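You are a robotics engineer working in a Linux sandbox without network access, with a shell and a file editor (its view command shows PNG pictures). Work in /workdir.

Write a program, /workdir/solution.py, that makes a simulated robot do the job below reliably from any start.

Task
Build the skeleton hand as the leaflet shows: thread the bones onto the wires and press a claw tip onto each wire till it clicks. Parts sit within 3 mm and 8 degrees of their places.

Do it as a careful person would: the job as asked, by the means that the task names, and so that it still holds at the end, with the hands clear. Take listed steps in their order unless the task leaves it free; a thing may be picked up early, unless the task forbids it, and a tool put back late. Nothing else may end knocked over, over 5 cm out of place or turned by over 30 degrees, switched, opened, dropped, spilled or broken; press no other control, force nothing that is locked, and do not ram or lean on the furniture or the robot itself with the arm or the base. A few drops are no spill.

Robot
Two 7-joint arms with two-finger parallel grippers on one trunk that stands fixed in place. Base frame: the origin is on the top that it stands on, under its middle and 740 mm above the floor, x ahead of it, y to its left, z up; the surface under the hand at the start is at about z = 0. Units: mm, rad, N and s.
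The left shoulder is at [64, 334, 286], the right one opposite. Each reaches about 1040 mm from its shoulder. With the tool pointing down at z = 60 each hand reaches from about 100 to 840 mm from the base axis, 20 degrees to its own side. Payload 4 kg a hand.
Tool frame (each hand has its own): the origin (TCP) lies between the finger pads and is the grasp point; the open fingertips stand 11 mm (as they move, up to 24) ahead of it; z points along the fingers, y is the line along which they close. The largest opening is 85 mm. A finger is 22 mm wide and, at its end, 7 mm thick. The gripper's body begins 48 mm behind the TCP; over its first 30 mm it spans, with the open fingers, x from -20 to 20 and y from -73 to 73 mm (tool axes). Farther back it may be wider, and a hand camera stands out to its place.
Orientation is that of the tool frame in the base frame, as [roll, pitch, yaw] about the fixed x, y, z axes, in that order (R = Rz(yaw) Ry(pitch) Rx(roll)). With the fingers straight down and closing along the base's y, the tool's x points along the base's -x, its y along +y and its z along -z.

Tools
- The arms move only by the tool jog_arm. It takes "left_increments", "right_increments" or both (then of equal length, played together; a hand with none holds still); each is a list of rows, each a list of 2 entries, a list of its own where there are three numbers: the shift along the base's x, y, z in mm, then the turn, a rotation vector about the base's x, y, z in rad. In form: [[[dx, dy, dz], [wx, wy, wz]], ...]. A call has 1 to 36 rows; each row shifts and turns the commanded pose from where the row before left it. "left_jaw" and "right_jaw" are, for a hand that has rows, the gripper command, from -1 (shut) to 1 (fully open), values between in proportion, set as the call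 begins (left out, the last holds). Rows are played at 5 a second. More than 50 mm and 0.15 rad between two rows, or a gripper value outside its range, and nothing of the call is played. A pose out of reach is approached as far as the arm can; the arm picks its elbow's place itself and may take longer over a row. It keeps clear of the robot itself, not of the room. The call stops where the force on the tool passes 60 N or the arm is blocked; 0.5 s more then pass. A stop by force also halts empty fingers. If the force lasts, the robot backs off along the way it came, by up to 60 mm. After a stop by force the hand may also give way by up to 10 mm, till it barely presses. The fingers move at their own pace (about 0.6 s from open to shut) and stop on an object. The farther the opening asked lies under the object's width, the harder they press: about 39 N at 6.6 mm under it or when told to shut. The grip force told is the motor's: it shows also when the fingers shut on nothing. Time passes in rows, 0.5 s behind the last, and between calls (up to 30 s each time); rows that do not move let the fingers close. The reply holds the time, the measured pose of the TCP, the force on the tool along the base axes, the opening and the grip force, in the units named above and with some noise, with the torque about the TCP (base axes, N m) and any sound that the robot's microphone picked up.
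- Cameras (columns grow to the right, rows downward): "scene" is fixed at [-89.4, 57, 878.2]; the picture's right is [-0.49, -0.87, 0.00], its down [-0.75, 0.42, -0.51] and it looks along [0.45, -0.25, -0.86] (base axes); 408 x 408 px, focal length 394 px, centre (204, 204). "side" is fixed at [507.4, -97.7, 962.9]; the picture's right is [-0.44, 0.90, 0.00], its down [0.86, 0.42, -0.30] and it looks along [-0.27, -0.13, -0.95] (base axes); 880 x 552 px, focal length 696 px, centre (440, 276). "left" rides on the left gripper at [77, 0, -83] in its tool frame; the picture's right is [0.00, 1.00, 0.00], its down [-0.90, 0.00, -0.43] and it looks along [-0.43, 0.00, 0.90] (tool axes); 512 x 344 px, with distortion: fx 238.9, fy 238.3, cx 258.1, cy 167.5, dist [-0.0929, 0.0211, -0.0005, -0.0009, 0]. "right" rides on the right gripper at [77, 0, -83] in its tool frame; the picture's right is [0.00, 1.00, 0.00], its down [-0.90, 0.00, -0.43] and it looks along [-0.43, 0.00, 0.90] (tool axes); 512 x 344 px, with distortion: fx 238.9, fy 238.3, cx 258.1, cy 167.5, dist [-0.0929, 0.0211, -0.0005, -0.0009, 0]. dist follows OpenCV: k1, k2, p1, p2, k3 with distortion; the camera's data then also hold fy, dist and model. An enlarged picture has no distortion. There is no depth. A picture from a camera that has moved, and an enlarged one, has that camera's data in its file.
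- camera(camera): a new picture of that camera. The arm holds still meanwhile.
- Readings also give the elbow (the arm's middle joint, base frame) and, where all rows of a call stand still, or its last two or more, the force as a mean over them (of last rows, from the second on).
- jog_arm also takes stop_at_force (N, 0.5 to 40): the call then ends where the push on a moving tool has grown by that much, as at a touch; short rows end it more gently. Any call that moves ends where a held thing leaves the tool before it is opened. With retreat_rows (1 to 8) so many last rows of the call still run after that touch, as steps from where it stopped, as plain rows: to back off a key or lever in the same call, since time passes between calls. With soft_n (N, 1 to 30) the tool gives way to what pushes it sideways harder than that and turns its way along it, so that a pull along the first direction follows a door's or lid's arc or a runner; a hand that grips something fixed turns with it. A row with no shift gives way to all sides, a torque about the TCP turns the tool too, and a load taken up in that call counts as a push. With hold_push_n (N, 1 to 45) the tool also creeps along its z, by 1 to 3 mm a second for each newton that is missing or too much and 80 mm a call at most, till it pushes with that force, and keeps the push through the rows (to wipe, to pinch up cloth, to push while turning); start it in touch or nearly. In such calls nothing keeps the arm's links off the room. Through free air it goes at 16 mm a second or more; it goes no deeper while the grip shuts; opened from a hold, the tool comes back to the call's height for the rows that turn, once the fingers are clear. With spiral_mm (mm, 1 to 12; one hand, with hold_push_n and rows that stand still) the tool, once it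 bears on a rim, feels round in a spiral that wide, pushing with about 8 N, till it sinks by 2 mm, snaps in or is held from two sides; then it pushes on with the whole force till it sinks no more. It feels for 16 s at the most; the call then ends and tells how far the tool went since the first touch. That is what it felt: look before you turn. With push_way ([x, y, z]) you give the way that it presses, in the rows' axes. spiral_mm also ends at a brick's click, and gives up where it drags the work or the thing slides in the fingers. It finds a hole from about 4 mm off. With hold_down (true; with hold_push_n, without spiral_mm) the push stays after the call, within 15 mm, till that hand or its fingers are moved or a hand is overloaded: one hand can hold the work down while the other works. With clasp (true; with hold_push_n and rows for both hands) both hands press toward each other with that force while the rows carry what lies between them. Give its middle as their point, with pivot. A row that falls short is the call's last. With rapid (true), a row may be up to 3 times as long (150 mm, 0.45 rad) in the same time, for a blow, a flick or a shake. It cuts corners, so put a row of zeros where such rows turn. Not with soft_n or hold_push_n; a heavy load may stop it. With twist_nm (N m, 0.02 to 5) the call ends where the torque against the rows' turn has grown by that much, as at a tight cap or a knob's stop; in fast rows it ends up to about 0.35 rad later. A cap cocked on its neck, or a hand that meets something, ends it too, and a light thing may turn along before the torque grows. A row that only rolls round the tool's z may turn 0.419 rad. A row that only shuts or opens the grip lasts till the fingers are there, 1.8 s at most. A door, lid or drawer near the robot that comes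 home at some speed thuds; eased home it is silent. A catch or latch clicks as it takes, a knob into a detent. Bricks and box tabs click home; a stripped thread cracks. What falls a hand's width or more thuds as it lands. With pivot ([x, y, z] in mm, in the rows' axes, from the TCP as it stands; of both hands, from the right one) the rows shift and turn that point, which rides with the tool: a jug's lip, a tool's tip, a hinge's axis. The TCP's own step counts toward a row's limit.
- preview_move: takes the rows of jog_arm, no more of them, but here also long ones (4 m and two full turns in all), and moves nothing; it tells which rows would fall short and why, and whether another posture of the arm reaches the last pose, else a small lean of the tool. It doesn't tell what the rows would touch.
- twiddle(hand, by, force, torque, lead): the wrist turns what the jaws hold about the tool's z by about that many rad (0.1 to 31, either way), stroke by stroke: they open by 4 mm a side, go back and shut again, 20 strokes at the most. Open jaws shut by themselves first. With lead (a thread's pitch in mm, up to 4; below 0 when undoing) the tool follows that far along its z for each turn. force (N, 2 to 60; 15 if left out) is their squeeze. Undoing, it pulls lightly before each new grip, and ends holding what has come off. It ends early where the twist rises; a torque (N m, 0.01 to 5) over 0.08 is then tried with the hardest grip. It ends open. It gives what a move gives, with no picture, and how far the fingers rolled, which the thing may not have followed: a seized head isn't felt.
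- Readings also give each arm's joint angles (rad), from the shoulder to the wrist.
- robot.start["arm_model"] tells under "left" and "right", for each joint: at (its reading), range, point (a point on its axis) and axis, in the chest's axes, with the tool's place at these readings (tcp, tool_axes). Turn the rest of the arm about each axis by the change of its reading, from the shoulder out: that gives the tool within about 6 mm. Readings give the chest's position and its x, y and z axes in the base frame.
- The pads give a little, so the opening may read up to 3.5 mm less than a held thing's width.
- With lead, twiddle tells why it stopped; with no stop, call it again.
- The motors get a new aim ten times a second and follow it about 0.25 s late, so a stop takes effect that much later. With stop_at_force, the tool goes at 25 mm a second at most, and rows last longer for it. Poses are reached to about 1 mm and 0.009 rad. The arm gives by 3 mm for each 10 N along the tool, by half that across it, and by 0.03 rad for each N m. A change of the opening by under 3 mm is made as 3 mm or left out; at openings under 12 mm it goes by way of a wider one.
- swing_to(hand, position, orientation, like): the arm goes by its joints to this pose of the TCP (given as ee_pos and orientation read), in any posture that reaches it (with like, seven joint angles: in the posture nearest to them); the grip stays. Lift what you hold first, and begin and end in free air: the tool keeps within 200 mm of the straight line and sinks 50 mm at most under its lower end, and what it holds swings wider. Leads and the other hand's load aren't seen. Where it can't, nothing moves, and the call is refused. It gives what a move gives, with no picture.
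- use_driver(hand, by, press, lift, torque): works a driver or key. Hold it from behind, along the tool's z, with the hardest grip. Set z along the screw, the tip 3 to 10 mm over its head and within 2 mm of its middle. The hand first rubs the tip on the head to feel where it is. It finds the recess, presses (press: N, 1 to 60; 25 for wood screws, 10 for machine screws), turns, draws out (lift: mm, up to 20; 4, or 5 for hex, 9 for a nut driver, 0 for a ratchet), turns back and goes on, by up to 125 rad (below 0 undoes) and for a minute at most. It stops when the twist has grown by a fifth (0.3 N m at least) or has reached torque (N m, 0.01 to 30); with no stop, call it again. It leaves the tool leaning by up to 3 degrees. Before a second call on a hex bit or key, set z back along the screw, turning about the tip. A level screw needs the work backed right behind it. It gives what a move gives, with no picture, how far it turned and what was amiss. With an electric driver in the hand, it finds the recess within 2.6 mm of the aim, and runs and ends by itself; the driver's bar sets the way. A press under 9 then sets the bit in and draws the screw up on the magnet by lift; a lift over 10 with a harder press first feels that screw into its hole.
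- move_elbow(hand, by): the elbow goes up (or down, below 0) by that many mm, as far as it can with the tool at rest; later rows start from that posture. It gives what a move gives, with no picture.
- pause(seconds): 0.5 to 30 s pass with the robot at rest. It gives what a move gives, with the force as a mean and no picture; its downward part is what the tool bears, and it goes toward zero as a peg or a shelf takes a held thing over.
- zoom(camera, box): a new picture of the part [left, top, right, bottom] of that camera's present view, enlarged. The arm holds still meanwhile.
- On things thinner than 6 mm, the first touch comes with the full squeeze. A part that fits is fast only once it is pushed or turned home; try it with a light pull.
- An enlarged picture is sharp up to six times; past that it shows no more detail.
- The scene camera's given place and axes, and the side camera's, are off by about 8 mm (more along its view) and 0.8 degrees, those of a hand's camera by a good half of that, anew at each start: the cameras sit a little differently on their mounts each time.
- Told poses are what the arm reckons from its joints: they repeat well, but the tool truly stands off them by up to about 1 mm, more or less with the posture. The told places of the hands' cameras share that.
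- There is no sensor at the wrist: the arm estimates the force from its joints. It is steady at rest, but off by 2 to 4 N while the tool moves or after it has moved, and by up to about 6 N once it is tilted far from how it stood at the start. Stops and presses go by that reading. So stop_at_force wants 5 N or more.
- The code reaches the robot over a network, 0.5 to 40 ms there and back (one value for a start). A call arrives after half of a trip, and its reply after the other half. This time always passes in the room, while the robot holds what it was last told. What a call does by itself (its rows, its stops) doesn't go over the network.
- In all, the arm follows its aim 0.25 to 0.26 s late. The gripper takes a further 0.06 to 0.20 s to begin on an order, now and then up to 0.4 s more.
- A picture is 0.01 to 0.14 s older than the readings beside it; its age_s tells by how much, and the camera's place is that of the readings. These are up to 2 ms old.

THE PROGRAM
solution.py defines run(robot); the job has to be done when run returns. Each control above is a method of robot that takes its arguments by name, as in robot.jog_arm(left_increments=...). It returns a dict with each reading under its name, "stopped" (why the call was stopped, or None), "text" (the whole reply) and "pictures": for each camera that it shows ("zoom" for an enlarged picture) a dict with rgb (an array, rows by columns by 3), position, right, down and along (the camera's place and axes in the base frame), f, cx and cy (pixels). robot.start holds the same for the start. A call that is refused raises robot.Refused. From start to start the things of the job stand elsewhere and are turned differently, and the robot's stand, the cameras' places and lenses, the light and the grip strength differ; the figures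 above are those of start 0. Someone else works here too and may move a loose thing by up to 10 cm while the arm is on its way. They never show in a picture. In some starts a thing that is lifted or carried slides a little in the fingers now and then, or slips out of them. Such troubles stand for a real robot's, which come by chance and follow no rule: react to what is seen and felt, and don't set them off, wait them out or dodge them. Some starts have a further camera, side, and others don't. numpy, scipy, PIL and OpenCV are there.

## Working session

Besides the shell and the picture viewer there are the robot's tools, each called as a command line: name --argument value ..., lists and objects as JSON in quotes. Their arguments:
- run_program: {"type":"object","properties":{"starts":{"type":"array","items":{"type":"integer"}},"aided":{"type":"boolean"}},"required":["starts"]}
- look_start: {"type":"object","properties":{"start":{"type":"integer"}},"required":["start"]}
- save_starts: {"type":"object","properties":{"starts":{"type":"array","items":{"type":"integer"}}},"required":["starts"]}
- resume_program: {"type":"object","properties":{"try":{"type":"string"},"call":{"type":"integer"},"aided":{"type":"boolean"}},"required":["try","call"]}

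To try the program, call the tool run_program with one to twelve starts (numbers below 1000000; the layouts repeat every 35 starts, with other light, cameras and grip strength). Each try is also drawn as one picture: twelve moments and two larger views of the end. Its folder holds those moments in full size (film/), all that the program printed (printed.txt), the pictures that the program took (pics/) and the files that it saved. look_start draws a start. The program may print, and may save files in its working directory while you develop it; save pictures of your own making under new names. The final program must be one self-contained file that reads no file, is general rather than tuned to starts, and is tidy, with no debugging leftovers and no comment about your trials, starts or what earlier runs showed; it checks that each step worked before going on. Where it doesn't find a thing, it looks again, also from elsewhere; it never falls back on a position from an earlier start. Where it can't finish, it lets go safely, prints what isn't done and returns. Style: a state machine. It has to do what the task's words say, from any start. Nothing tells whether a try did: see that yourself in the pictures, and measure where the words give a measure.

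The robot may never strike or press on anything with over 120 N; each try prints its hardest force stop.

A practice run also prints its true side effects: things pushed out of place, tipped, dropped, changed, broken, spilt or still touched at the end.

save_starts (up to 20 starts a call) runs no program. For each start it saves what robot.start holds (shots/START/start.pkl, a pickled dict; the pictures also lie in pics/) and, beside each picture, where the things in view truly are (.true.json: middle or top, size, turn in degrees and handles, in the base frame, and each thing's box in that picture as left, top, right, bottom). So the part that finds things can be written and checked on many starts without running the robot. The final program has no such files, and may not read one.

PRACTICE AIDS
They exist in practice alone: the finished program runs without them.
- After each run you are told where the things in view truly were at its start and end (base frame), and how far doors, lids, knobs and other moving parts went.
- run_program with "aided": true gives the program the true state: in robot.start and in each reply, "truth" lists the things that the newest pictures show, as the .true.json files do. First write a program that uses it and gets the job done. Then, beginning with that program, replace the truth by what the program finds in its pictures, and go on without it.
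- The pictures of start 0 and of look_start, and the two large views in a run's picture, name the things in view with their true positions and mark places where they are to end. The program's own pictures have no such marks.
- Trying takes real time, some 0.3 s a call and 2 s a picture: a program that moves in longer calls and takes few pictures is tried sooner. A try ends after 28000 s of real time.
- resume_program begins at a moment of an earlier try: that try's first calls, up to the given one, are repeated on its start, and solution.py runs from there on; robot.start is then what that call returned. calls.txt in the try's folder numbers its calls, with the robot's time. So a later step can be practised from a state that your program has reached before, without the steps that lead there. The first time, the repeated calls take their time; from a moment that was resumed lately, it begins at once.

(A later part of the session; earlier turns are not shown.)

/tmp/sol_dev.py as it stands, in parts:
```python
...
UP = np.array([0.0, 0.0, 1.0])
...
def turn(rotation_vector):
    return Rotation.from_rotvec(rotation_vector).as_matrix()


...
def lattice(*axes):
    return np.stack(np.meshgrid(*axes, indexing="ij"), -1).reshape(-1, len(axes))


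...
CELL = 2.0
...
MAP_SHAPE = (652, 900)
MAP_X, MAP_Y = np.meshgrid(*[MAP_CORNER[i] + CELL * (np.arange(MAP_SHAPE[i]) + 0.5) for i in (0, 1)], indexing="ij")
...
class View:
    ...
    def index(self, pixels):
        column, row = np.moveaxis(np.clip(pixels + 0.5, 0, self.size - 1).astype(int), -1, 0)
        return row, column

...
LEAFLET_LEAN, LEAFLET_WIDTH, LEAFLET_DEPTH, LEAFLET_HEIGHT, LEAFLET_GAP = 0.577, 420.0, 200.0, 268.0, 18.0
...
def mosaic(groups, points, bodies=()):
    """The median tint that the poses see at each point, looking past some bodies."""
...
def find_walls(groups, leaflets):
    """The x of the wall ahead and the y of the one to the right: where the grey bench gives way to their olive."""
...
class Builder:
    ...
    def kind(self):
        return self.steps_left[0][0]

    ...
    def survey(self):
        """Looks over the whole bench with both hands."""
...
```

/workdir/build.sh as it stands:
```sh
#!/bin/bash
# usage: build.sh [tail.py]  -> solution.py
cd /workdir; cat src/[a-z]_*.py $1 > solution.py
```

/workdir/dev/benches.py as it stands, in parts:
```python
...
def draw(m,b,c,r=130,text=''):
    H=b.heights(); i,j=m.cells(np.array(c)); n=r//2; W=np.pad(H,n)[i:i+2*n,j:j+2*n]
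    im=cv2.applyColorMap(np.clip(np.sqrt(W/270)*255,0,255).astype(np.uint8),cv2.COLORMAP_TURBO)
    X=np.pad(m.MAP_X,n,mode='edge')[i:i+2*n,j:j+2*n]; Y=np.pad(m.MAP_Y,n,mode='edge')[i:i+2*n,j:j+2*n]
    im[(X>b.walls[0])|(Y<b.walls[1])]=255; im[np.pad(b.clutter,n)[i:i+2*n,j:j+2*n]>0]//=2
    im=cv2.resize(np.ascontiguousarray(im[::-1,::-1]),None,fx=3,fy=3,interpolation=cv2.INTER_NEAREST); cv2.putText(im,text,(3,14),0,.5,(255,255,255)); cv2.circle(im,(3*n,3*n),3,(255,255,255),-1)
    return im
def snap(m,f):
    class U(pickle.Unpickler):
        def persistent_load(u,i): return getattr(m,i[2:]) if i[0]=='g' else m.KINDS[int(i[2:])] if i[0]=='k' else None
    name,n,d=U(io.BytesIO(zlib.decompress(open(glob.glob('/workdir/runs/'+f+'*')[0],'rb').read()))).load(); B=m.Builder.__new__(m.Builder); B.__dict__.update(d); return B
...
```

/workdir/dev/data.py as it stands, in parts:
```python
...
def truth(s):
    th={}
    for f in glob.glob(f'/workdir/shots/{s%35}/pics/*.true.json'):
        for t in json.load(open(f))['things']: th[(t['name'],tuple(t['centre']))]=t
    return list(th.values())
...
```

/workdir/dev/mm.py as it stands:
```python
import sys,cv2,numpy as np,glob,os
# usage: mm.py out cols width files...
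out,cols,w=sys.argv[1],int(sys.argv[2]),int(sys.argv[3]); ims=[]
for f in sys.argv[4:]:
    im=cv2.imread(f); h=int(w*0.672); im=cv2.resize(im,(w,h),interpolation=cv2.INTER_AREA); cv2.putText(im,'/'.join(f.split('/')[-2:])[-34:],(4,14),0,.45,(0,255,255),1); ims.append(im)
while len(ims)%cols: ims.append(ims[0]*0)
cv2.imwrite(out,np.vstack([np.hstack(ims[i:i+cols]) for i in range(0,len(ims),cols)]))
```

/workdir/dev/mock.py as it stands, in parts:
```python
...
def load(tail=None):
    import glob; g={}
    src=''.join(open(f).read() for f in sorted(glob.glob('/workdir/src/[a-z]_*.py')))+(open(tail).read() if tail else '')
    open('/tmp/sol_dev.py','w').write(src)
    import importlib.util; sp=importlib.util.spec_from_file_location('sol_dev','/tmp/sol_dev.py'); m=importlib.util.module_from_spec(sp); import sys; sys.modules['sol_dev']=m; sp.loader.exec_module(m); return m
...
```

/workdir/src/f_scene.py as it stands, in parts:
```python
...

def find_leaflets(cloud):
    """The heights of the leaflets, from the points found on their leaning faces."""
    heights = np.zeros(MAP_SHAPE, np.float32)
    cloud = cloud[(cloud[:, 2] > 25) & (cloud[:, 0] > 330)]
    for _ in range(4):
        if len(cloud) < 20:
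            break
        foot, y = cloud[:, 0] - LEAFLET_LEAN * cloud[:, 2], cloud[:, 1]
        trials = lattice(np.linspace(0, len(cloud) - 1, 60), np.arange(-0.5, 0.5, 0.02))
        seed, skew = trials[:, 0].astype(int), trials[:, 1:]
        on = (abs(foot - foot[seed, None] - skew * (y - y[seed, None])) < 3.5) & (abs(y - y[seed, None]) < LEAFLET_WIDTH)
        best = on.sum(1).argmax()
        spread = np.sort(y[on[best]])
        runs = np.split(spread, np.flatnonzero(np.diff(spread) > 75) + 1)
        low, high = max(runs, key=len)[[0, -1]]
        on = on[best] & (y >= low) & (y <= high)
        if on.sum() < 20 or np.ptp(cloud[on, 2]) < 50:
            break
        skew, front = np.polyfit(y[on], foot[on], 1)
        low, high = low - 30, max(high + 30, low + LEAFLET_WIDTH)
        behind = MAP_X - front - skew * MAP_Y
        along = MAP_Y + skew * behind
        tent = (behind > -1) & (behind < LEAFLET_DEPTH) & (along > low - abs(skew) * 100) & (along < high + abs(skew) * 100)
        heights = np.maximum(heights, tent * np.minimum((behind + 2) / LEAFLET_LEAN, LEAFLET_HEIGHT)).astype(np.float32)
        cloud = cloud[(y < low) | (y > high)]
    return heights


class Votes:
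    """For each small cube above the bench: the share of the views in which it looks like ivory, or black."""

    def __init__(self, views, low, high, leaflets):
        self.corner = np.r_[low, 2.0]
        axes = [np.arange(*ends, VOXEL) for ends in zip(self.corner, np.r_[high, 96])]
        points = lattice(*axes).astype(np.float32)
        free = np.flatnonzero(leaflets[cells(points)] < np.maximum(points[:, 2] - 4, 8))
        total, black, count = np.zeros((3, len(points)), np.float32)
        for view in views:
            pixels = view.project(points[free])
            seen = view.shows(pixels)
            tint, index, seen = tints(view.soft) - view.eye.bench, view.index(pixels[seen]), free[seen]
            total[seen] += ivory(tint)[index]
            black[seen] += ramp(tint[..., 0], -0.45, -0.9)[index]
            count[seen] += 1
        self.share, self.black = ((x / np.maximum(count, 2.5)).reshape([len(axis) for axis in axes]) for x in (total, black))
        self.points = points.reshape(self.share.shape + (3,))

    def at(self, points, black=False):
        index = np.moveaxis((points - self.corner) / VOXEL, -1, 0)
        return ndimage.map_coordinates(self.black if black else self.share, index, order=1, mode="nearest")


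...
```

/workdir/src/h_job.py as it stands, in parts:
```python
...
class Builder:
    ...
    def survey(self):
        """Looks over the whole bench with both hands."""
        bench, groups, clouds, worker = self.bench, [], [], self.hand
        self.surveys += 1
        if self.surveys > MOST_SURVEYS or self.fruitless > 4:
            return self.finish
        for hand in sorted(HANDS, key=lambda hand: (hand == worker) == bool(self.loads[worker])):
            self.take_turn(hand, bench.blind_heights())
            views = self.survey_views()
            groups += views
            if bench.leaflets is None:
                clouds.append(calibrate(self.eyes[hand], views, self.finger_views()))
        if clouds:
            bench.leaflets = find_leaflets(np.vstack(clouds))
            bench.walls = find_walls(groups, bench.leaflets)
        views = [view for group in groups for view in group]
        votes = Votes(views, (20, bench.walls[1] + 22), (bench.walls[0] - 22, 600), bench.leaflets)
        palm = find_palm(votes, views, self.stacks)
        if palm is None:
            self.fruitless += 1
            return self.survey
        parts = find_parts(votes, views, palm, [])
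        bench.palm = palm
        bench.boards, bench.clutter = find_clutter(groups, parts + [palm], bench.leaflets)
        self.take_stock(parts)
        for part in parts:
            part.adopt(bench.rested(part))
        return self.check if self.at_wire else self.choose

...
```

run_program --starts '[1,2,3,7,25,11,13,14]'

```text
start 1: the program ran to its end; ended at 1278 s after 957 calls; force stops 0; side effects: none; picture: runs/024_start1/film.png
truly, at the start (base frame, mm): bony palm middle [297.0, -195.0, 87.0], turned -90.0 degrees; long finger bone middle [133.0, 47.0, 10.0], turned 16.0 degrees; long finger bone middle [228.0, -318.0, 21.0], turned 24.0 degrees; long finger bone middle [220.0, -11.0, 10.0], turned 118.0 degrees; long finger bone middle [441.0, -270.0, 21.0], turned 6.0 degrees; long finger bone middle [401.0, -328.0, 21.0], turned 178.0 degrees; short finger bone middle [202.0, -173.0, 14.0], turned -100.0 degrees; short finger bone middle [215.0, -478.0, 14.0], turned 34.0 degrees; short finger bone middle [179.0, -76.0, 14.0], turned 14.0 degrees; short finger bone middle [385.0, -284.0, 14.0], turned 55.0 degrees; claw tip middle [183.0, -280.0, 7.0], turned 70.0 degrees; claw tip middle [289.0, -493.0, 7.0], turned -54.0 degrees; claw tip middle [406.0, -14.0, 19.0], turned 79.0 degrees; claw tip middle [190.0, -237.0, 7.0], turned 179.0 degrees; claw tip middle [269.0, -342.0, 12.0], turned 143.0 degrees; leaflet middle [579.0, -308.0, 133.0], turned -89.0 degrees
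truly, at the end (base frame, mm): bony palm middle [296.0, -195.0, 87.0], turned -90.0 degrees; long finger bone middle [296.0, -196.0, 115.0], turned 44.0 degrees; long finger bone middle [297.0, -124.0, 79.0], turned -68.0 degrees; long finger bone middle [296.0, -230.0, 110.0], turned 81.0 degrees; long finger bone middle [297.0, -263.0, 98.0], turned -35.0 degrees; long finger bone middle [296.0, -162.0, 109.0], turned 176.0 degrees; short finger bone middle [297.0, -263.0, 133.0], turned -69.0 degrees; short finger bone middle [297.0, -196.0, 150.0], turned 24.0 degrees; short finger bone middle [296.0, -230.0, 145.0], turned 67.0 degrees; short finger bone middle [296.0, -162.0, 144.0], turned 14.0 degrees; claw tip middle [296.0, -263.0, 164.0], turned -115.0 degrees; claw tip middle [296.0, -124.0, 118.0], turned -164.0 degrees; claw tip middle [296.0, -162.0, 175.0], turned -119.0 degrees; claw tip middle [296.0, -230.0, 176.0], turned 1.0 degrees; claw tip middle [296.0, -195.0, 181.0], turned 171.0 degrees
The hand is built.

start 2: the program ran to its end; ended at 1771 s after 1293 calls; force stops 0; side effects: none; picture: runs/024_start2/film.png
truly, at the start (base frame, mm): bony palm middle [186.0, -237.0, 87.0], turned -93.0 degrees; long finger bone middle [327.0, -87.0, 21.0], turned -160.0 degrees; long finger bone middle [444.0, -323.0, 21.0], turned 142.0 degrees; long finger bone middle [239.0, -34.0, 33.0], turned 166.0 degrees; long finger bone middle [274.0, -480.0, 21.0], turned -154.0 degrees; long finger bone middle [421.0, -197.0, 21.0], turned -128.0 degrees; short finger bone middle [150.0, 56.0, 14.0], turned 11.0 degrees; short finger bone middle [380.0, -499.0, 14.0], turned -145.0 degrees; short finger bone middle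 [427.0, -71.0, 14.0], turned 17.0 degrees; short finger bone middle [455.0, -478.0, 14.0], turned 158.0 degrees; claw tip middle [390.0, -104.0, 7.0], turned -2.0 degrees; claw tip middle [368.0, -242.0, 7.0], turned -87.0 degrees; claw tip middle [367.0, -332.0, 7.0], turned -68.0 degrees; claw tip middle [219.0, -423.0, 7.0], turned -43.0 degrees; claw tip middle [243.0, -343.0, 7.0], turned 140.0 degrees; leaflet middle [581.0, -200.0, 133.0], turned -90.0 degrees
truly, at the end (base frame, mm): bony palm middle [186.0, -237.0, 87.0], turned -93.0 degrees; long finger bone middle [188.0, -166.0, 79.0], turned -160.0 degrees; long finger bone middle [185.0, -238.0, 115.0], turned 116.0 degrees; long finger bone middle [182.0, -305.0, 98.0], turned -90.0 degrees; long finger bone middle [183.0, -272.0, 110.0], turned -43.0 degrees; long finger bone middle [187.0, -204.0, 109.0], turned -144.0 degrees; short finger bone middle [187.0, -204.0, 144.0], turned -56.0 degrees; short finger bone middle [185.0, -238.0, 150.0], turned -115.0 degrees; short finger bone middle [182.0, -305.0, 133.0], turned 0.0 degrees; short finger bone middle [184.0, -272.0, 145.0], turned -83.0 degrees; claw tip middle [184.0, -272.0, 176.0], turned 81.0 degrees; claw tip middle [182.0, -305.0, 164.0], turned 51.0 degrees; claw tip middle [187.0, -204.0, 175.0], turned 20.0 degrees; claw tip middle [189.0, -166.0, 118.0], turned 70.0 degrees; claw tip middle [238.0, -339.0, 7.0], turned 158.0 degrees
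Not done: the claw tip of the middle finger.

start 3: the program ran to its end; ended at 1369 s after 1055 calls; force stops 0; side effects: none; picture: runs/024_start3/film.png
truly, at the start (base frame, mm): bony palm middle [297.0, -95.0, 87.0], turned -90.0 degrees; long finger bone middle [381.0, -58.0, 21.0], turned 137.0 degrees; long finger bone middle [416.0, -382.0, 21.0], turned -21.0 degrees; long finger bone middle [349.0, 149.0, 33.0], turned 153.0 degrees; long finger bone middle [454.0, -58.0, 21.0], turned 111.0 degrees; long finger bone middle [463.0, -284.0, 13.0], turned -88.0 degrees; short finger bone middle [234.0, 118.0, 14.0], turned -7.0 degrees; short finger bone middle [348.0, -222.0, 14.0], turned -17.0 degrees; short finger bone middle [433.0, -2.0, 14.0], turned -10.0 degrees; short finger bone middle [199.0, -77.0, 14.0], turned 170.0 degrees; claw tip middle [202.0, -163.0, 7.0], turned 48.0 degrees; claw tip middle [361.0, -392.0, 7.0], turned 146.0 degrees; claw tip middle [212.0, -6.0, 7.0], turned -61.0 degrees; claw tip middle [222.0, -337.0, 7.0], turned 164.0 degrees; claw tip middle [236.0, -250.0, 7.0], turned -31.0 degrees; leaflet middle [581.0, -100.0, 133.0], turned -90.0 degrees
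truly, at the end (base frame, mm): bony palm middle [297.0, -95.0, 87.0], turned -90.0 degrees; long finger bone middle [297.0, -24.0, 79.0], turned 66.0 degrees; long finger bone middle [297.0, -130.0, 110.0], turned 24.0 degrees; long finger bone middle [297.0, -62.0, 109.0], turned 165.0 degrees; long finger bone middle [297.0, -163.0, 98.0], turned -170.0 degrees; long finger bone middle [297.0, -96.0, 115.0], turned -70.0 degrees; short finger bone middle [297.0, -96.0, 150.0], turned -114.0 degrees; short finger bone middle [297.0, -62.0, 144.0], turned -20.0 degrees; short finger bone middle [297.0, -130.0, 145.0], turned -22.0 degrees; short finger bone middle [297.0, -163.0, 133.0], turned 168.0 degrees; claw tip middle [297.0, -24.0, 118.0], turned 143.0 degrees; claw tip middle [296.0, -97.0, 181.0], turned 22.0 degrees; claw tip middle [297.0, -163.0, 164.0], turned -143.0 degrees; claw tip middle [297.0, -62.0, 175.0], turned -149.0 degrees; claw tip middle [297.0, -130.0, 177.0], turned 135.0 degrees
pick: stopped in row 2 (left hand): the held thing left the tool; the commanded pose is now the measured one
The hand is built.

start 7: the program ran to its end; ended at 1140 s after 869 calls; force stops 0; side effects: none; picture: runs/024_start7/film.png
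truly, at the start (base frame, mm): bony palm middle [297.0, -195.0, 87.0], turned -90.0 degrees; long finger bone middle [426.0, 122.0, 21.0], turned 137.0 degrees; long finger bone middle [457.0, -286.0, 21.0], turned -139.0 degrees; long finger bone middle [357.0, -69.0, 21.0], turned 178.0 degrees; long finger bone middle [462.0, -386.0, 10.0], turned 97.0 degrees; long finger bone middle [479.0, -467.0, 21.0], turned 176.0 degrees; short finger bone middle [316.0, -14.0, 26.0], turned -67.0 degrees; short finger bone middle [210.0, -352.0, 14.0], turned -78.0 degrees; short finger bone middle [412.0, -123.0, 14.0], turned -131.0 degrees; short finger bone middle [179.0, -220.0, 14.0], turned 159.0 degrees; claw tip middle [245.0, -49.0, 7.0], turned 90.0 degrees; claw tip middle [303.0, -320.0, 7.0], turned -154.0 degrees; claw tip middle [242.0, 80.0, 7.0], turned 49.0 degrees; claw tip middle [407.0, -218.0, 7.0], turned 12.0 degrees; claw tip middle [348.0, -454.0, 19.0], turned 23.0 degrees; drying board middle [348.0, -413.0, 10.0], turned -83.0 degrees
truly, at the end (base frame, mm): bony palm middle [297.0, -195.0, 87.0], turned -90.0 degrees; long finger bone middle [297.0, -230.0, 110.0], turned 117.0 degrees; long finger bone middle [298.0, -263.0, 98.0], turned 152.0 degrees; long finger bone middle [297.0, -124.0, 79.0], turned 176.0 degrees; long finger bone middle [297.0, -196.0, 115.0], turned 107.0 degrees; long finger bone middle [297.0, -162.0, 109.0], turned 64.0 degrees; short finger bone middle [297.0, -196.0, 150.0], turned -81.0 degrees; short finger bone middle [297.0, -230.0, 145.0], turned -51.0 degrees; short finger bone middle [297.0, -162.0, 144.0], turned -157.0 degrees; short finger bone middle [298.0, -263.0, 133.0], turned 144.0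 degrees; claw tip middle [297.0, -230.0, 176.0], turned -152.0 degrees; claw tip middle [297.0, -263.0, 164.0], turned -135.0 degrees; claw tip middle [297.0, -162.0, 175.0], turned -121.0 degrees; claw tip middle [297.0, -124.0, 118.0], turned -95.0 degrees; claw tip middle [297.0, -195.0, 181.0], turned 155.0 degrees
The hand is built.

start 25: the program ran to its end; ended at 1046 s after 824 calls; force stops 0; side effects: none; picture: runs/024_start25/film.png
truly, at the start (base frame, mm): bony palm middle [333.0, -164.0, 87.0], turned -96.0 degrees; long finger bone middle [463.0, 170.0, 21.0], turned 88.0 degrees; long finger bone middle [276.0, -396.0, 21.0], turned -52.0 degrees; long finger bone middle [244.0, 114.0, 21.0], turned 5.0 degrees; long finger bone middle [321.0, -443.0, 21.0], turned 174.0 degrees; long finger bone middle [502.0, -100.0, 21.0], turned -125.0 degrees; short finger bone middle [474.0, -159.0, 14.0], turned 7.0 degrees; short finger bone middle [250.0, -295.0, 14.0], turned -154.0 degrees; short finger bone middle [442.0, -261.0, 14.0], turned -36.0 degrees; short finger bone middle [363.0, -281.0, 10.0], turned -6.0 degrees; claw tip middle [350.0, -22.0, 7.0], turned -120.0 degrees; claw tip middle [237.0, -123.0, 7.0], turned 66.0 degrees; claw tip middle [239.0, -24.0, 7.0], turned 56.0 degrees; claw tip middle [462.0, -456.0, 7.0], turned -89.0 degrees; claw tip middle [541.0, -416.0, 7.0], turned -48.0 degrees; drying board middle [407.0, -354.0, 10.0], turned -93.0 degrees
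truly, at the end (base frame, mm): bony palm middle [332.0, -164.0, 87.0], turned -96.0 degrees; long finger bone middle [329.0, -199.0, 110.0], turned 104.0 degrees; long finger bone middle [332.0, -166.0, 115.0], turned 4.0 degrees; long finger bone middle [335.0, -132.0, 109.0], turned 9.0 degrees; long finger bone middle [326.0, -232.0, 98.0], turned -102.0 degrees; long finger bone middle [339.0, -94.0, 79.0], turned 107.0 degrees; short finger bone middle [325.0, -232.0, 133.0], turned 2.0 degrees; short finger bone middle [335.0, -132.0, 144.0], turned -147.0 degrees; short finger bone middle [332.0, -166.0, 150.0], turned 84.0 degrees; short finger bone middle [328.0, -199.0, 145.0], turned 40.0 degrees; claw tip middle [332.0, -165.0, 181.0], turned 114.0 degrees; claw tip middle [340.0, -93.0, 118.0], turned 140.0 degrees; claw tip middle [325.0, -232.0, 164.0], turned 100.0 degrees; claw tip middle [335.0, -132.0, 175.0], turned 153.0 degrees; claw tip middle [329.0, -199.0, 176.0], turned 87.0 degrees
aim: stopped in row 10 (right hand): the held thing left the tool; the commanded pose is now the measured one
The hand is built.

start 11: the program ran to its end; ended at 1047 s after 854 calls; force stops 0; side effects: none; picture: runs/024_start11/film.png
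truly, at the start (base frame, mm): bony palm middle [258.0, -25.0, 87.0], turned 117.0 degrees; long finger bone middle [265.0, 234.0, 21.0], turned 44.0 degrees; long finger bone middle [499.0, -358.0, 21.0], turned -65.0 degrees; long finger bone middle [435.0, 82.0, 21.0], turned -117.0 degrees; long finger bone middle [367.0, -325.0, 10.0], turned -10.0 degrees; long finger bone middle [261.0, -315.0, 21.0], turned 138.0 degrees; short finger bone middle [458.0, -47.0, 14.0], turned -30.0 degrees; short finger bone middle [508.0, -300.0, 14.0], turned 139.0 degrees; short finger bone middle [531.0, 201.0, 14.0], turned -58.0 degrees; short finger bone middle [468.0, -157.0, 14.0], turned 4.0 degrees; claw tip middle [405.0, -78.0, 7.0], turned -31.0 degrees; claw tip middle [472.0, -103.0, 7.0], turned 2.0 degrees; claw tip middle [504.0, -179.0, 7.0], turned -77.0 degrees; claw tip middle [442.0, -328.0, 7.0], turned 126.0 degrees; claw tip middle [346.0, -324.0, 7.0], turned -63.0 degrees; drying board middle [397.0, -245.0, 10.0], turned -90.0 degrees
truly, at the end (base frame, mm): bony palm middle [256.0, -25.0, 87.0], turned 118.0 degrees; long finger bone middle [224.0, 35.0, 98.0], turned -6.0 degrees; long finger bone middle [240.0, 6.0, 110.0], turned 19.0 degrees; long finger bone middle [289.0, -88.0, 79.0], turned -84.0 degrees; long finger bone middle [255.0, -24.0, 115.0], turned -86.0 degrees; long finger bone middle [271.0, -54.0, 109.0], turned -174.0 degrees; short finger bone middle [225.0, 35.0, 133.0], turned 4.0 degrees; short finger bone middle [256.0, -25.0, 150.0], turned 94.0 degrees; short finger bone middle [240.0, 5.0, 145.0], turned -40.0 degrees; short finger bone middle [271.0, -55.0, 144.0], turned 5.0 degrees; claw tip middle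 [272.0, -54.0, 175.0], turned -108.0 degrees; claw tip middle [240.0, 6.0, 176.0], turned -72.0 degrees; claw tip middle [256.0, -24.0, 181.0], turned -109.0 degrees; claw tip middle [225.0, 35.0, 164.0], turned -93.0 degrees; claw tip middle [289.0, -88.0, 119.0], turned 146.0 degrees
The hand is built.

start 13: the program ran to its end; ended at 556 s after 522 calls; force stops 0; side effects: none; picture: runs/024_start13/film.png
truly, at the start (base frame, mm): bony palm middle [284.0, -77.0, 87.0], turned -95.0 degrees; long finger bone middle [381.0, -162.0, 21.0], turned -145.0 degrees; long finger bone middle [505.0, -346.0, 21.0], turned -71.0 degrees; long finger bone middle [356.0, -219.0, 21.0], turned -40.0 degrees; long finger bone middle [186.0, -297.0, 21.0], turned 167.0 degrees; long finger bone middle [291.0, -387.0, 21.0], turned 29.0 degrees; short finger bone middle [500.0, 161.0, 14.0], turned 38.0 degrees; short finger bone middle [210.0, -365.0, 14.0], turned -80.0 degrees; short finger bone middle [387.0, 176.0, 14.0], turned 162.0 degrees; short finger bone middle [192.0, -152.0, 14.0], turned 109.0 degrees; claw tip middle [324.0, 186.0, 7.0], turned -23.0 degrees; claw tip middle [186.0, -85.0, 7.0], turned -56.0 degrees; claw tip middle [429.0, -83.0, 7.0], turned -47.0 degrees; claw tip middle [411.0, -407.0, 7.0], turned -5.0 degrees; claw tip middle [468.0, -279.0, 7.0], turned 134.0 degrees; drying board middle [336.0, 108.0, 10.0], turned -83.0 degrees
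truly, at the end (base frame, mm): bony palm middle [284.0, -77.0, 87.0], turned -95.0 degrees; long finger bone middle [290.0, -7.0, 79.0], turned -133.0 degrees; long finger bone middle [505.0, -346.0, 21.0], turned -71.0 degrees; long finger bone middle [278.0, -145.0, 98.0], turned -43.0 degrees; long finger bone middle [288.0, -44.0, 109.0], turned 107.0 degrees; long finger bone middle [282.0, -112.0, 110.0], turned 32.0 degrees; short finger bone middle [500.0, 161.0, 14.0], turned 38.0 degrees; short finger bone middle [210.0, -365.0, 14.0], turned -80.0 degrees; short finger bone middle [387.0, 176.0, 14.0], turned 162.0 degrees; short finger bone middle [192.0, -152.0, 14.0], turned 109.0 degrees; claw tip middle [324.0, 186.0, 7.0], turned -23.0 degrees; claw tip middle [186.0, -85.0, 7.0], turned -56.0 degrees; claw tip middle [429.0, -83.0, 7.0], turned -47.0 degrees; claw tip middle [411.0, -407.0, 7.0], turned -5.0 degrees; claw tip middle [468.0, -279.0, 7.0], turned 134.0 degrees
Not done: the long bone of the middle finger.
Not done: the short bone of the little finger.
Not done: the short bone of the index finger.
Not done: the short bone of the ring finger.
Not done: the short bone of the middle finger.
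Not done: the claw tip of the thumb.
Not done: the claw tip of the little finger.
Not done: the claw tip of the index finger.
Not done: the claw tip of the ring finger.
Not done: the claw tip of the middle finger.

start 14: the program ran to its end; ended at 1636 s after 1244 calls; force stops 0; side effects: none; picture: runs/024_start14/film.png
truly, at the start (base frame, mm): bony palm middle [252.0, -137.0, 87.0], turned -92.0 degrees; long finger bone middle [344.0, 144.0, 21.0], turned 81.0 degrees; long finger bone middle [233.0, -382.0, 33.0], turned -140.0 degrees; long finger bone middle [390.0, 152.0, 21.0], turned 13.0 degrees; long finger bone middle [237.0, -271.0, 21.0], turned -19.0 degrees; long finger bone middle [337.0, -307.0, 33.0], turned -24.0 degrees; short finger bone middle [149.0, 107.0, 14.0], turned 50.0 degrees; short finger bone middle [321.0, -412.0, 14.0], turned 123.0 degrees; short finger bone middle [160.0, -184.0, 14.0], turned 21.0 degrees; short finger bone middle [333.0, -162.0, 14.0], turned -164.0 degrees; claw tip middle [269.0, 66.0, 19.0], turned -31.0 degrees; claw tip middle [414.0, -201.0, 7.0], turned -10.0 degrees; claw tip middle [398.0, -78.0, 7.0], turned 10.0 degrees; claw tip middle [281.0, -280.0, 7.0], turned 45.0 degrees; claw tip middle [184.0, -350.0, 7.0], turned 89.0 degrees; leaflet middle [531.0, -150.0, 133.0], turned -90.0 degrees
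truly, at the end (base frame, mm): bony palm middle [251.0, -137.0, 87.0], turned -91.0 degrees; long finger bone middle [252.0, -104.0, 109.0], turned 6.0 degrees; long finger bone middle [251.0, -138.0, 115.0], turned -160.0 degrees; long finger bone middle [250.0, -171.0, 110.0], turned 22.0 degrees; long finger bone middle [253.0, -65.0, 79.0], turned -68.0 degrees; long finger bone middle [249.0, -205.0, 98.0], turned 31.0 degrees; short finger bone middle [250.0, -172.0, 145.0], turned -13.0 degrees; short finger bone middle [251.0, -138.0, 150.0], turned 155.0 degrees; short finger bone middle [252.0, -104.0, 144.0], turned 77.0 degrees; short finger bone middle [249.0, -205.0, 133.0], turned 118.0 degrees; claw tip middle [252.0, -104.0, 176.0], turned 8.0 degrees; claw tip middle [250.0, -205.0, 165.0], turned 94.0 degrees; claw tip middle [253.0, -66.0, 118.0], turned -108.0 degrees; claw tip middle [255.0, -278.0, 7.0], turned 39.0 degrees; claw tip middle [250.0, -172.0, 176.0], turned -143.0 degrees
Not done: the claw tip of the middle finger.
```

```bash
cd /workdir; for s in 2 13 14; do echo == $s; grep -n "CHOOSE\|grip \|NUDGE\|SURVEY\|SEARCH\|TROUBLE\|FINISH" runs/024_start$s/log.txt | tail -32 | cut -d: -f2- | sed 's/ cpu .*//; s/  */ /g; s/\[ /[/g' | cut -c1-190; done
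```

```text
== 2
 grip right nudge part [235.49 -345.48 9.12] [0.3 0.91 -0.28] tcp [262.83 -318.15 28.91] tilt -17 y [-0.71 -0.71] 0 [-9.9 -9.9 0. ] fail 6.0
 grip right nudge part [236.42 -345.35 9.12] [0.3 0.91 -0.28] tcp [263.76 -318. 28.91] tilt -17 y [-0.71 -0.71] 0 [-9.9 -9.9 0. ] fail 6.0
[907] t=1309 NUDGE right ('claw tip', 2)
[909] t=1311 SEARCH right ('claw tip', 2)
[917] t=1321 CHOOSE right ('claw tip', 2)
[917] t=1321 SURVEY right ('claw tip', 2)
[993] t=1370 CHOOSE left ('claw tip', 2)
 grip right nudge part [234.95 -346.15 9.12] [0.29 0.91 -0.28] tcp [264.86 -316.23 28.91] tilt -17 y [0.71 -0.71] 0 [-9.9 -9.9 0. ] fail 7.0
 grip right nudge part [235.75 -345.66 9.12] [0.31 0.91 -0.28] tcp [263.19 -318.23 28.91] tilt -17 y [-0.71 -0.71] 0 [-9.9 -9.9 0. ] fail 7.0
[1006] t=1412 NUDGE right ('claw tip', 2)
[1008] t=1414 SEARCH right ('claw tip', 2)
[1016] t=1429 CHOOSE right ('claw tip', 2)
 grip right nudge part [236.38 -345.62 9.12] [0.28 0.92 -0.28] tcp [263.57 -318.42 28.91] tilt -17 y [-0.71 -0.71] 0 [-9.9 -9.9 0. ] fail 8.0
 grip right nudge part [236.02 -345.35 9.12] [0.3 0.91 -0.28] tcp [263.36 -318.02 28.91] tilt -17 y [-0.71 -0.71] 0 [-9.9 -9.9 0. ] fail 8.0
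[1026] t=1448 NUDGE right ('claw tip', 2)
[1028] t=1450 SEARCH right ('claw tip', 2)
[1036] t=1465 CHOOSE right ('claw tip', 2)
[1036] t=1465 SURVEY right ('claw tip', 2)
[1105] t=1523 CHOOSE left ('claw tip', 2)
 grip right stand part [87.42 -398.49 10.2 ] [0. 0. 1.] tcp [90.94 -406.98 25.57] tilt -45 y [-0.92 -0.38] 34.0 None fail 0.0
[1113] t=1568 SEARCH right ('claw tip', 2)
[1121] t=1578 CHOOSE right ('claw tip', 2)
 grip right nudge part [235.37 -345.56 9.12] [0.31 0.91 -0.28] tcp [255.71 -310.31 28.91] tilt -17 y [-0.5 -0.87] 0 [-7. -12.12 0. ] fail 9.0
 grip right nudge part [236.36 -345.65 9.12] [0.29 0.92 -0.28] tcp [256.66 -310.49 28.91] tilt -17 y [-0.5 -0.87] 0 [-7. -12.12 0. ] fail 9.0
[1131] t=1595 NUDGE right ('claw tip', 2)
[1133] t=1598 SEARCH right ('claw tip', 2)
[1141] t=1610 CHOOSE right ('claw tip', 2)
[1141] t=1610 SURVEY right ('claw tip', 2)
[1223] t=1691 CHOOSE left ('claw tip', 2)
[1223] t=1691 SURVEY left ('claw tip', 2)
[1292] t=1760 SURVEY right ('claw tip', 2)
[1292] t=1760 FINISH right ('claw tip', 2)
== 13
[2] t=2 SURVEY right ('long bone', 0)
[93] t=72 CHOOSE left ('long bone', 0)
 grip left mount part [380.08 -160.77 21. ] [0. 0. 1.] tcp [380.08 -160.77 26.92] tilt 0 y [0.97 -0.26] 36.0 None fail 0.0
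 grip left mount part [379.89 -162.02 21. ] [-0. 0. 1.] tcp [379.89 -162.02 26.92] tilt 0 y [0.97 -0.26] 36.0 None fail 0.0
[125] t=133 CHOOSE left ('long bone', 4)
 grip left mount part [355.13 -217.87 21. ] [0. 0. 1.] tcp [355.13 -217.87 26.92] tilt 0 y [-1. 0.] 36.0 None fail 0.0
 grip left mount part [355.41 -219.14 21. ] [0. 0. 1.] tcp [355.41 -219.14 26.92] tilt 0 y [-1. 0.] 36.0 None fail 0.0
[158] t=173 CHOOSE left ('long bone', 1)
 grip left mount part [185.32 -296.56 21. ] [0. 0. 1.] tcp [185.32 -296.56 26.92] tilt 0 y [-0.5 -0.87] 36.0 None fail 0.0
 grip left mount part [184.96 -296.81 21. ] [-0. 0. 1.] tcp [184.96 -296.81 26.92] tilt 0 y [-0.5 -0.87] 36.0 None fail 0.0
[190] t=215 CHOOSE left ('long bone', 3)
 grip left stand part [290.96 -385.61 21. ] [0. 0. 1.] tcp [290.96 -377.3 54.61] tilt 20 y [-1. 0.] 36.0 None fail 0.0
 grip left stand part [290.3 -387.07 21. ] [0. 0. 1.] tcp [291.84 -378.89 54.61] tilt 20 y [-0.98 0.18] 36.0 None fail 0.0
[223] t=252 CHOOSE left ('long bone', 2)
[223] t=252 SURVEY left ('long bone', 2)
[299] t=302 CHOOSE right ('long bone', 2)
[299] t=302 SURVEY right ('long bone', 2)
[371] t=372 CHOOSE left ('long bone', 2)
[371] t=372 SURVEY left ('long bone', 2)
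[455] t=469 CHOOSE right ('long bone', 2)
[455] t=469 SURVEY right ('long bone', 2)
[521] t=536 CHOOSE left ('long bone', 2)
[521] t=536 SURVEY left ('long bone', 2)
[521] t=536 FINISH left ('long bone', 2)
== 14
 grip left nudge part [248.57 -276.57 9.13] [0.96 -0.08 -0.28] tcp [293.28 -276.57 28.91] tilt -17 y [-0. -1.] 0 [-14. 0. 0.] fail 5.0
 grip left nudge part [248.2 -276.79 9.13] [0.96 -0.08 -0.28] tcp [292.91 -276.79 28.91] tilt -17 y [-0. -1.] 0 [-14. 0. 0.] fail 5.0
[942] t=1240 NUDGE left ('claw tip', 2)
[944] t=1243 SEARCH left ('claw tip', 2)
[952] t=1253 CHOOSE left ('claw tip', 2)
 grip right nudge part [247.82 -277.14 9.13] [0.96 -0.08 -0.28] tcp [292.52 -277.14 28.91] tilt -17 y [-0. -1.] 0 [-14. 0. 0.] fail 6.0
[958] t=1273 CHOOSE right ('claw tip', 2)
 grip left nudge part [248.36 -278.49 9.13] [0.96 -0.07 -0.28] tcp [289.4 -278.49 26.75] tilt 0 y [-1. 0.] 0 [-14. 0. 0.] fail 6.5
 grip left nudge part [248.13 -277.77 9.13] [0.96 -0.08 -0.28] tcp [292.83 -277.77 28.91] tilt -17 y [-0. -1.] 0 [-14. 0. 0.] fail 6.5
[969] t=1301 NUDGE left ('claw tip', 2)
[971] t=1303 SEARCH left ('claw tip', 2)
[979] t=1314 CHOOSE left ('claw tip', 2)
 grip right nudge part [247.92 -277.27 9.13] [0.96 -0.1 -0.28] tcp [292.59 -277.27 28.91] tilt -17 y [-0. -1.] 0 [-14. 0. 0.] fail 7.5
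[985] t=1334 CHOOSE right ('claw tip', 2)
 grip left nudge part [247.91 -278.66 9.13] [0.96 -0.08 -0.28] tcp [288.93 -278.66 26.75] tilt 0 y [-1. 0.] 0 [-14. 0. 0.] fail 8.0
 grip left nudge part [247.62 -277.54 9.13] [0.96 -0.08 -0.28] tcp [292.33 -277.54 28.91] tilt -17 y [-0. -1.] 0 [-14. 0. 0.] fail 8.0
[996] t=1364 NUDGE left ('claw tip', 2)
[998] t=1366 SEARCH left ('claw tip', 2)
[1006] t=1378 CHOOSE left ('claw tip', 2)
 grip left nudge part [247.66 -276.62 9.13] [0.96 -0.1 -0.28] tcp [292.33 -276.62 28.91] tilt -17 y [-0. -1.] 0 [-14. 0. 0.] fail 9.0
 grip left nudge part [247.46 -277.19 9.13] [0.96 -0.08 -0.28] tcp [292.15 -277.19 28.91] tilt -17 y [-0. -1.] 0 [-14. 0. 0.] fail 9.0
[1016] t=1400 NUDGE left ('claw tip', 2)
[1018] t=1402 SEARCH left ('claw tip', 2)
[1026] t=1412 CHOOSE left ('claw tip', 2)
[1026] t=1412 SURVEY left ('claw tip', 2)
[1098] t=1464 CHOOSE right ('claw tip', 2)
[1098] t=1464 SURVEY right ('claw tip', 2)
[1177] t=1552 CHOOSE left ('claw tip', 2)
[1177] t=1552 SURVEY left ('claw tip', 2)
[1243] t=1615 CHOOSE right ('claw tip', 2)
[1243] t=1615 SURVEY right ('claw tip', 2)
[1243] t=1615 FINISH right ('claw tip', 2)
```

```bash
cd /workdir && cat > /tmp/t.py <<'EOF'
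from dev.benches import *
m=load(); ims=[]
for s,c in ((2,(237,-349)),(13,(505,-346)),(14,(255,-278))):
    g=sorted(glob.glob(f'runs/024_start{s}/snap/*_choose.pkl'))[-1]
    B=snap(m,g[5:-4]); b=B.bench; ims.append(draw(m,b,np.array(c+(0,),float),r=120,text=str(s))); print(s,g,b.walls,[(p.kind.name,p.place,p.axis,p.failures) for p in b.parts if np.linalg.norm(p.place[:2]-c)<40])
cv2.imwrite('v/a.png',np.hstack(ims))
EOF
./py /tmp/t.py
```

```text
2 runs/024_start2/snap/1223_choose.pkl (np.float64(690.0), np.float64(-780.0)) [('claw tip', array([ 233.77, -343.05,    9.43]), array([-0.15,  0.98, -0.12]), 10.0)]
13 runs/024_start13/snap/0521_choose.pkl (np.float64(695.0), np.float64(-680.0)) [('long bone', array([ 504.93, -344.84,   21.  ]), array([0., 0., 1.]), 0)]
14 runs/024_start14/snap/1243_choose.pkl (np.float64(640.0), np.float64(-730.0)) [('claw tip', array([ 247.09, -278.07,    9.13]), array([ 0.96, -0.06, -0.28]), 10.0)]
```

View /workdir/v/a.png

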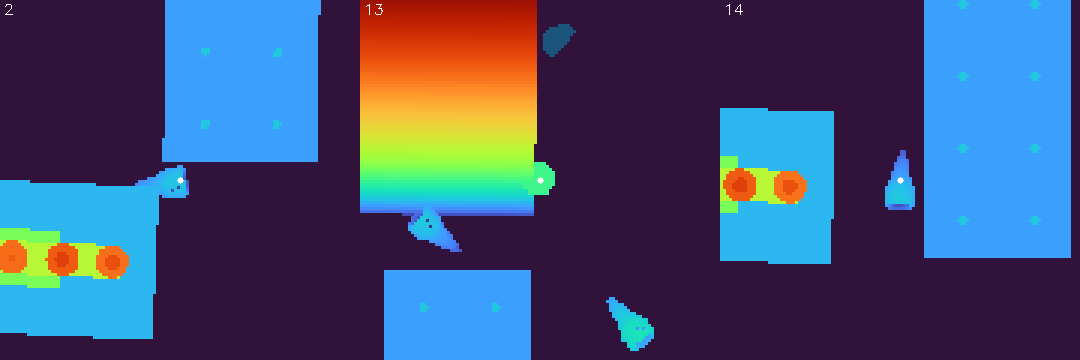

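```bash
cd /workdir && cat > /tmp/t.py <<'EOF'
from dev.data import *
for s in range(35):
    T=truth(s); print(s,[(t['centre'],t['size'],t['turn'] if 'turn' in t else None) for t in T if 'leaf' in t['name']], sorted({t['name'] for t in T}-set(NAMES)-{'bony palm','leaflet','drying board'}))
print(truth(0)[0].keys())
EOF
./py /tmp/t.py | cut -c1-200; ./py dev/mm.py v/a.png 4 300 shots/{13,11,7,25,14,19,22,30}/pics/*scene.png
```

```text
0 [] []
1 [([579.0, -308.0, 133.0], [420.0, 193.0, 265.0], None)] []
2 [([581.0, -200.0, 133.0], [420.0, 193.0, 265.0], None)] []
3 [([581.0, -100.0, 133.0], [420.0, 193.0, 265.0], None)] []
4 [([531.0, -50.0, 133.0], [420.0, 193.0, 265.0], None)] []
5 [] ['pin cap']
6 [] []
7 [] []
8 [] ['pin cap']
9 [([531.0, -50.0, 133.0], [420.0, 193.0, 265.0], None)] []
10 [] []
11 [] []
12 [] ['pin cap']
13 [] []
14 [([531.0, -150.0, 133.0], [420.0, 193.0, 265.0], None)] []
15 [] ['pin cap']
16 [([563.0, -197.0, 133.0], [420.0, 193.0, 265.0], None)] []
17 [([572.0, -104.0, 133.0], [420.0, 193.0, 265.0], None)] []
18 [] ['pin cap']
19 [([481.0, -100.0, 133.0], [420.0, 193.0, 265.0], None)] []
20 [([568.0, -104.0, 133.0], [420.0, 193.0, 265.0], None)] []
21 [([532.0, -46.0, 133.0], [420.0, 193.0, 265.0], None)] []
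22 [([581.0, -100.0, 133.0], [420.0, 193.0, 265.0], None)] []
23 [([531.0, -150.0, 133.0], [420.0, 193.0, 265.0], None)] []
24 [([531.0, -250.0, 133.0], [420.0, 193.0, 265.0], None)] []
25 [] []
26 [] ['pin cap']
27 [] ['pin cap']
28 [([530.0, -133.0, 133.0], [420.0, 193.0, 265.0], None)] []
29 [([631.0, -150.0, 133.0], [420.0, 193.0, 265.0], None)] []
30 [] []
31 [] []
32 [([531.0, -50.0, 133.0], [420.0, 193.0, 265.0], None)] []
33 [] []
34 [([574.0, -171.0, 133.0], [420.0, 193.0, 265.0], None)] []
dict_keys(['name', 'centre', 'size', 'yaw', 'tilt', 'foot_top_z', 'box'])
```

View /workdir/v/a.png

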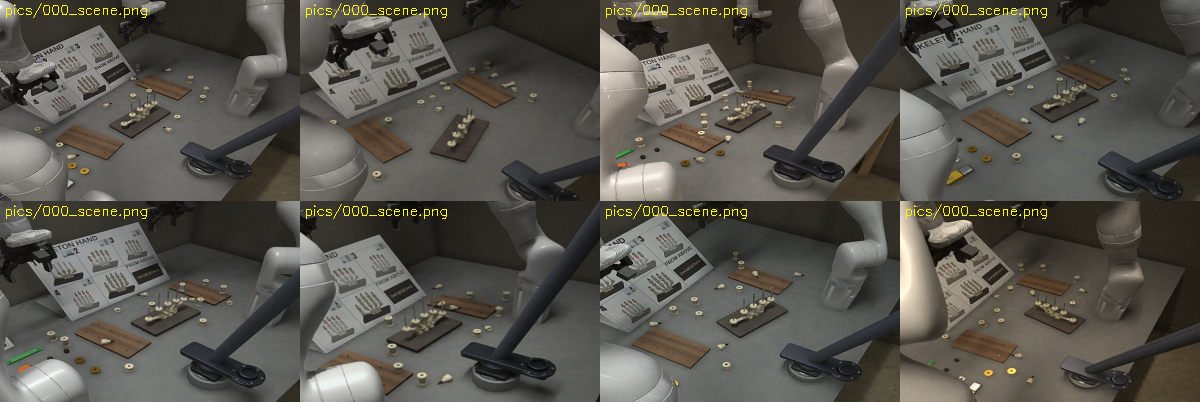

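```bash
cd /workdir && cat > /tmp/e.py <<'EOF'
from dev.ed import ed
import glob
f=glob.glob('/workdir/src/f_*.py')[0]; s=open(f).read()
a=s.index('def find_leaflets('); b=s.index('class Votes')
s=s[:a]+'''def leaflet_sides(groups, foot, axes, marks):
    """Where a leaflet's bright face begins and ends along its foot, from marks that lie on it."""
    alongs = np.arange(marks.max() - LEAFLET_WIDTH - 30, marks.min() + LEAFLET_WIDTH + 30, CELL)
    along, z = lattice(alongs, np.arange(12.0, LEAFLET_HEIGHT - 20, 5)).T
    light = mosaic(groups, foot + np.c_[LEAFLET_LEAN * z, along, z] @ axes.T)[:, 0].reshape(len(alongs), -1)
    paper = np.percentile(light[(alongs >= marks.min()) & (alongs <= marks.max())], 70)
    bright = np.where(light == 0, 0, np.clip(light / max(paper, 0.1) - 0.5, -0.3, 0.5)).mean(1)
    scores = np.convolve(bright, np.ones(int(LEAFLET_WIDTH / CELL)), "valid")
    starts = alongs[:len(scores)][scores > scores.max() - 0.4]
    return min(starts[0], marks.min()) - 4, max(starts[-1] + LEAFLET_WIDTH, marks.max()) + 2


def find_leaflets(groups, cloud):
    """The heights of the leaflets, from the points found on their leaning faces."""
    heights = np.zeros(MAP_SHAPE, np.float32)
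    cloud = cloud[(cloud[:, 2] > 25) & (cloud[:, 0] > 330)]
    for _ in range(4):
        if len(cloud) < 20:
            break
        foot, y = cloud[:, 0] - LEAFLET_LEAN * cloud[:, 2], cloud[:, 1]
        trials = lattice(np.linspace(0, len(cloud) - 1, 60), np.arange(-0.5, 0.5, 0.02))
        seed, skew = trials[:, 0].astype(int), trials[:, 1:]
        on = (abs(foot - foot[seed, None] - skew * (y - y[seed, None])) < 3.5) & (abs(y - y[seed, None]) < LEAFLET_WIDTH)
        best = on.sum(1).argmax()
        spread = np.sort(y[on[best]])
        runs = np.split(spread, np.flatnonzero(np.diff(spread) > 75) + 1)
        low, high = max(runs, key=len)[[0, -1]]
        on = on[best] & (y >= low) & (y <= high)
        if on.sum() < 20 or np.ptp(cloud[on, 2]) < 50:
            break
        skew, front = np.polyfit(y[on], foot[on], 1)
        foot, axes = np.array([front, 0, 0]), turn(-np.arctan(skew) * UP)
        marks = (cloud - foot) @ axes[:, 1]
        low, high = leaflet_sides(groups, foot, axes, np.percentile(marks[on], (3, 97)))
        behind, along = np.moveaxis(np.stack([MAP_X - front, MAP_Y], -1) @ axes[:2, :2], -1, 0)
        tent = (behind > -1) & (behind < LEAFLET_DEPTH) & (along > low) & (along < high)
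        heights = np.maximum(heights, tent * np.minimum((behind + 2) / LEAFLET_LEAN, LEAFLET_HEIGHT)).astype(np.float32)
        cloud = cloud[(marks < low - 20) | (marks > high + 20)]
    return heights


'''+s[b:]
open(f,'w').write(s)
ed('h','find_leaflets(np.vstack(clouds))','find_leaflets(groups, np.vstack(clouds))')
EOF
./py /tmp/e.py && ./build.sh && cat > /tmp/t.py <<'EOF'
from dev.data import *
m=load(); f=m.leaflet_sides
def g(groups,foot,axes,marks):
    r=f(groups,foot,axes,marks); print('    marks',marks.round(),'sides',np.round(r),'w',round(r[1]-r[0]),'mid',(foot+axes@[96,np.mean(r),0]).round(),'skew %.1f'%np.degrees(axes[1,0])); return r
m.leaflet_sides=g
for s in STARTS:
    st,eyes,groups,fing,cloud=survey(m,s); G=groups['right']+groups['left']
    print(s,[t['centre'] for t in truth(s) if 'leaf' in t['name']]); L=m.find_leaflets(G,cloud); print('    walls',np.array(m.find_walls(G,L)))
EOF
time ./py /tmp/t.py
```

```text
0 []
    marks [209. 378.] sides [188. 616.] w 428 mid [578. 402.   0.] skew -0.3
    marks [-368.   -5.] sides [-413.   15.] w 428 mid [ 579. -199.    0.] skew 0.2
    walls [ 695. -780.]
1 [[579.0, -308.0, 133.0]]
    marks [206. 519.] sides [187. 613.] w 426 mid [577. 400.   0.] skew -0.0
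    marks [-446. -116.] sides [-524.  -94.] w 430 mid [ 576. -307.    0.] skew 1.0
    walls [ 699. -780.]
2 [[581.0, -200.0, 133.0]]
    marks [-367.   -6.] sides [-414.   14.] w 428 mid [ 576. -200.    0.] skew 0.0
    marks [208. 539.] sides [185. 613.] w 428 mid [575. 399.   0.] skew -0.0
    walls [ 690. -780.]
7 []
    marks [-371.   -4.] sides [-412.   16.] w 428 mid [ 577. -198.    0.] skew 0.0
    marks [205. 520.] sides [186. 614.] w 428 mid [575. 400.   0.] skew 0.2
    walls [ 695. -780.]
8 []
    marks [-208.  158.] sides [-238.  190.] w 428 mid [605. -23.   0.] skew 1.0
    marks [258. 545.] sides [237. 663.] w 426 mid [625. 450.   0.] skew -0.0
    walls [ 729. -730.]
9 [[531.0, -50.0, 133.0]]
    marks [-231.  139.] sides [-263.  163.] w 426 mid [528. -50.   0.] skew 0.0
    marks [354. 519.] sides [337. 765.] w 428 mid [528. 551.   0.] skew -0.2
    walls [ 645. -630.]
10 []
    marks [-90. 267.] sides [-113.  315.] w 428 mid [627. 101.   0.] skew 0.1
    marks [505. 729.] sides [487. 917.] w 430 mid [632. 701.   0.] skew -0.1
    walls [ 745. -480.]
12 []
    marks [-310.   66.] sides [-340.   86.] w 426 mid [ 627. -126.    0.] skew 0.5
    marks [252. 541.] sides [235. 665.] w 430 mid [629. 450.   0.] skew -0.1
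    walls [ 745. -735.]
21 [[532.0, -46.0, 133.0]]
    marks [-229.  143.] sides [-259.  169.] w 428 mid [529. -45.   0.] skew 0.1
    marks [357. 519.] sides [337. 765.] w 428 mid [524. 551.   0.] skew 0.2
    walls [ 645. -630.]
25 []
    marks [-330.   48.] sides [-356.   72.] w 428 mid [ 629. -143.    0.] skew -0.2
    marks [259. 568.] sides [238. 666.] w 428 mid [626. 452.   0.] skew -0.1
    walls [ 740. -730.]
27 []
    marks [-56. 296.] sides [-78. 348.] w 426 mid [623. 132.   0.] skew -1.5
    marks [552. 639.] sides [535. 965.] w 430 mid [625. 751.   0.] skew 0.4
    walls [ 740. -430.]
29 [[631.0, -150.0, 133.0]]
    marks [-333.   45.] sides [-363.   67.] w 430 mid [ 627. -148.    0.] skew 0.2
    marks [258. 528.] sides [234. 664.] w 430 mid [625. 450.   0.] skew 0.3
    walls [ 745. -725.]
real	0m5.914s
user	0m5.185s
sys	0m0.962s
```

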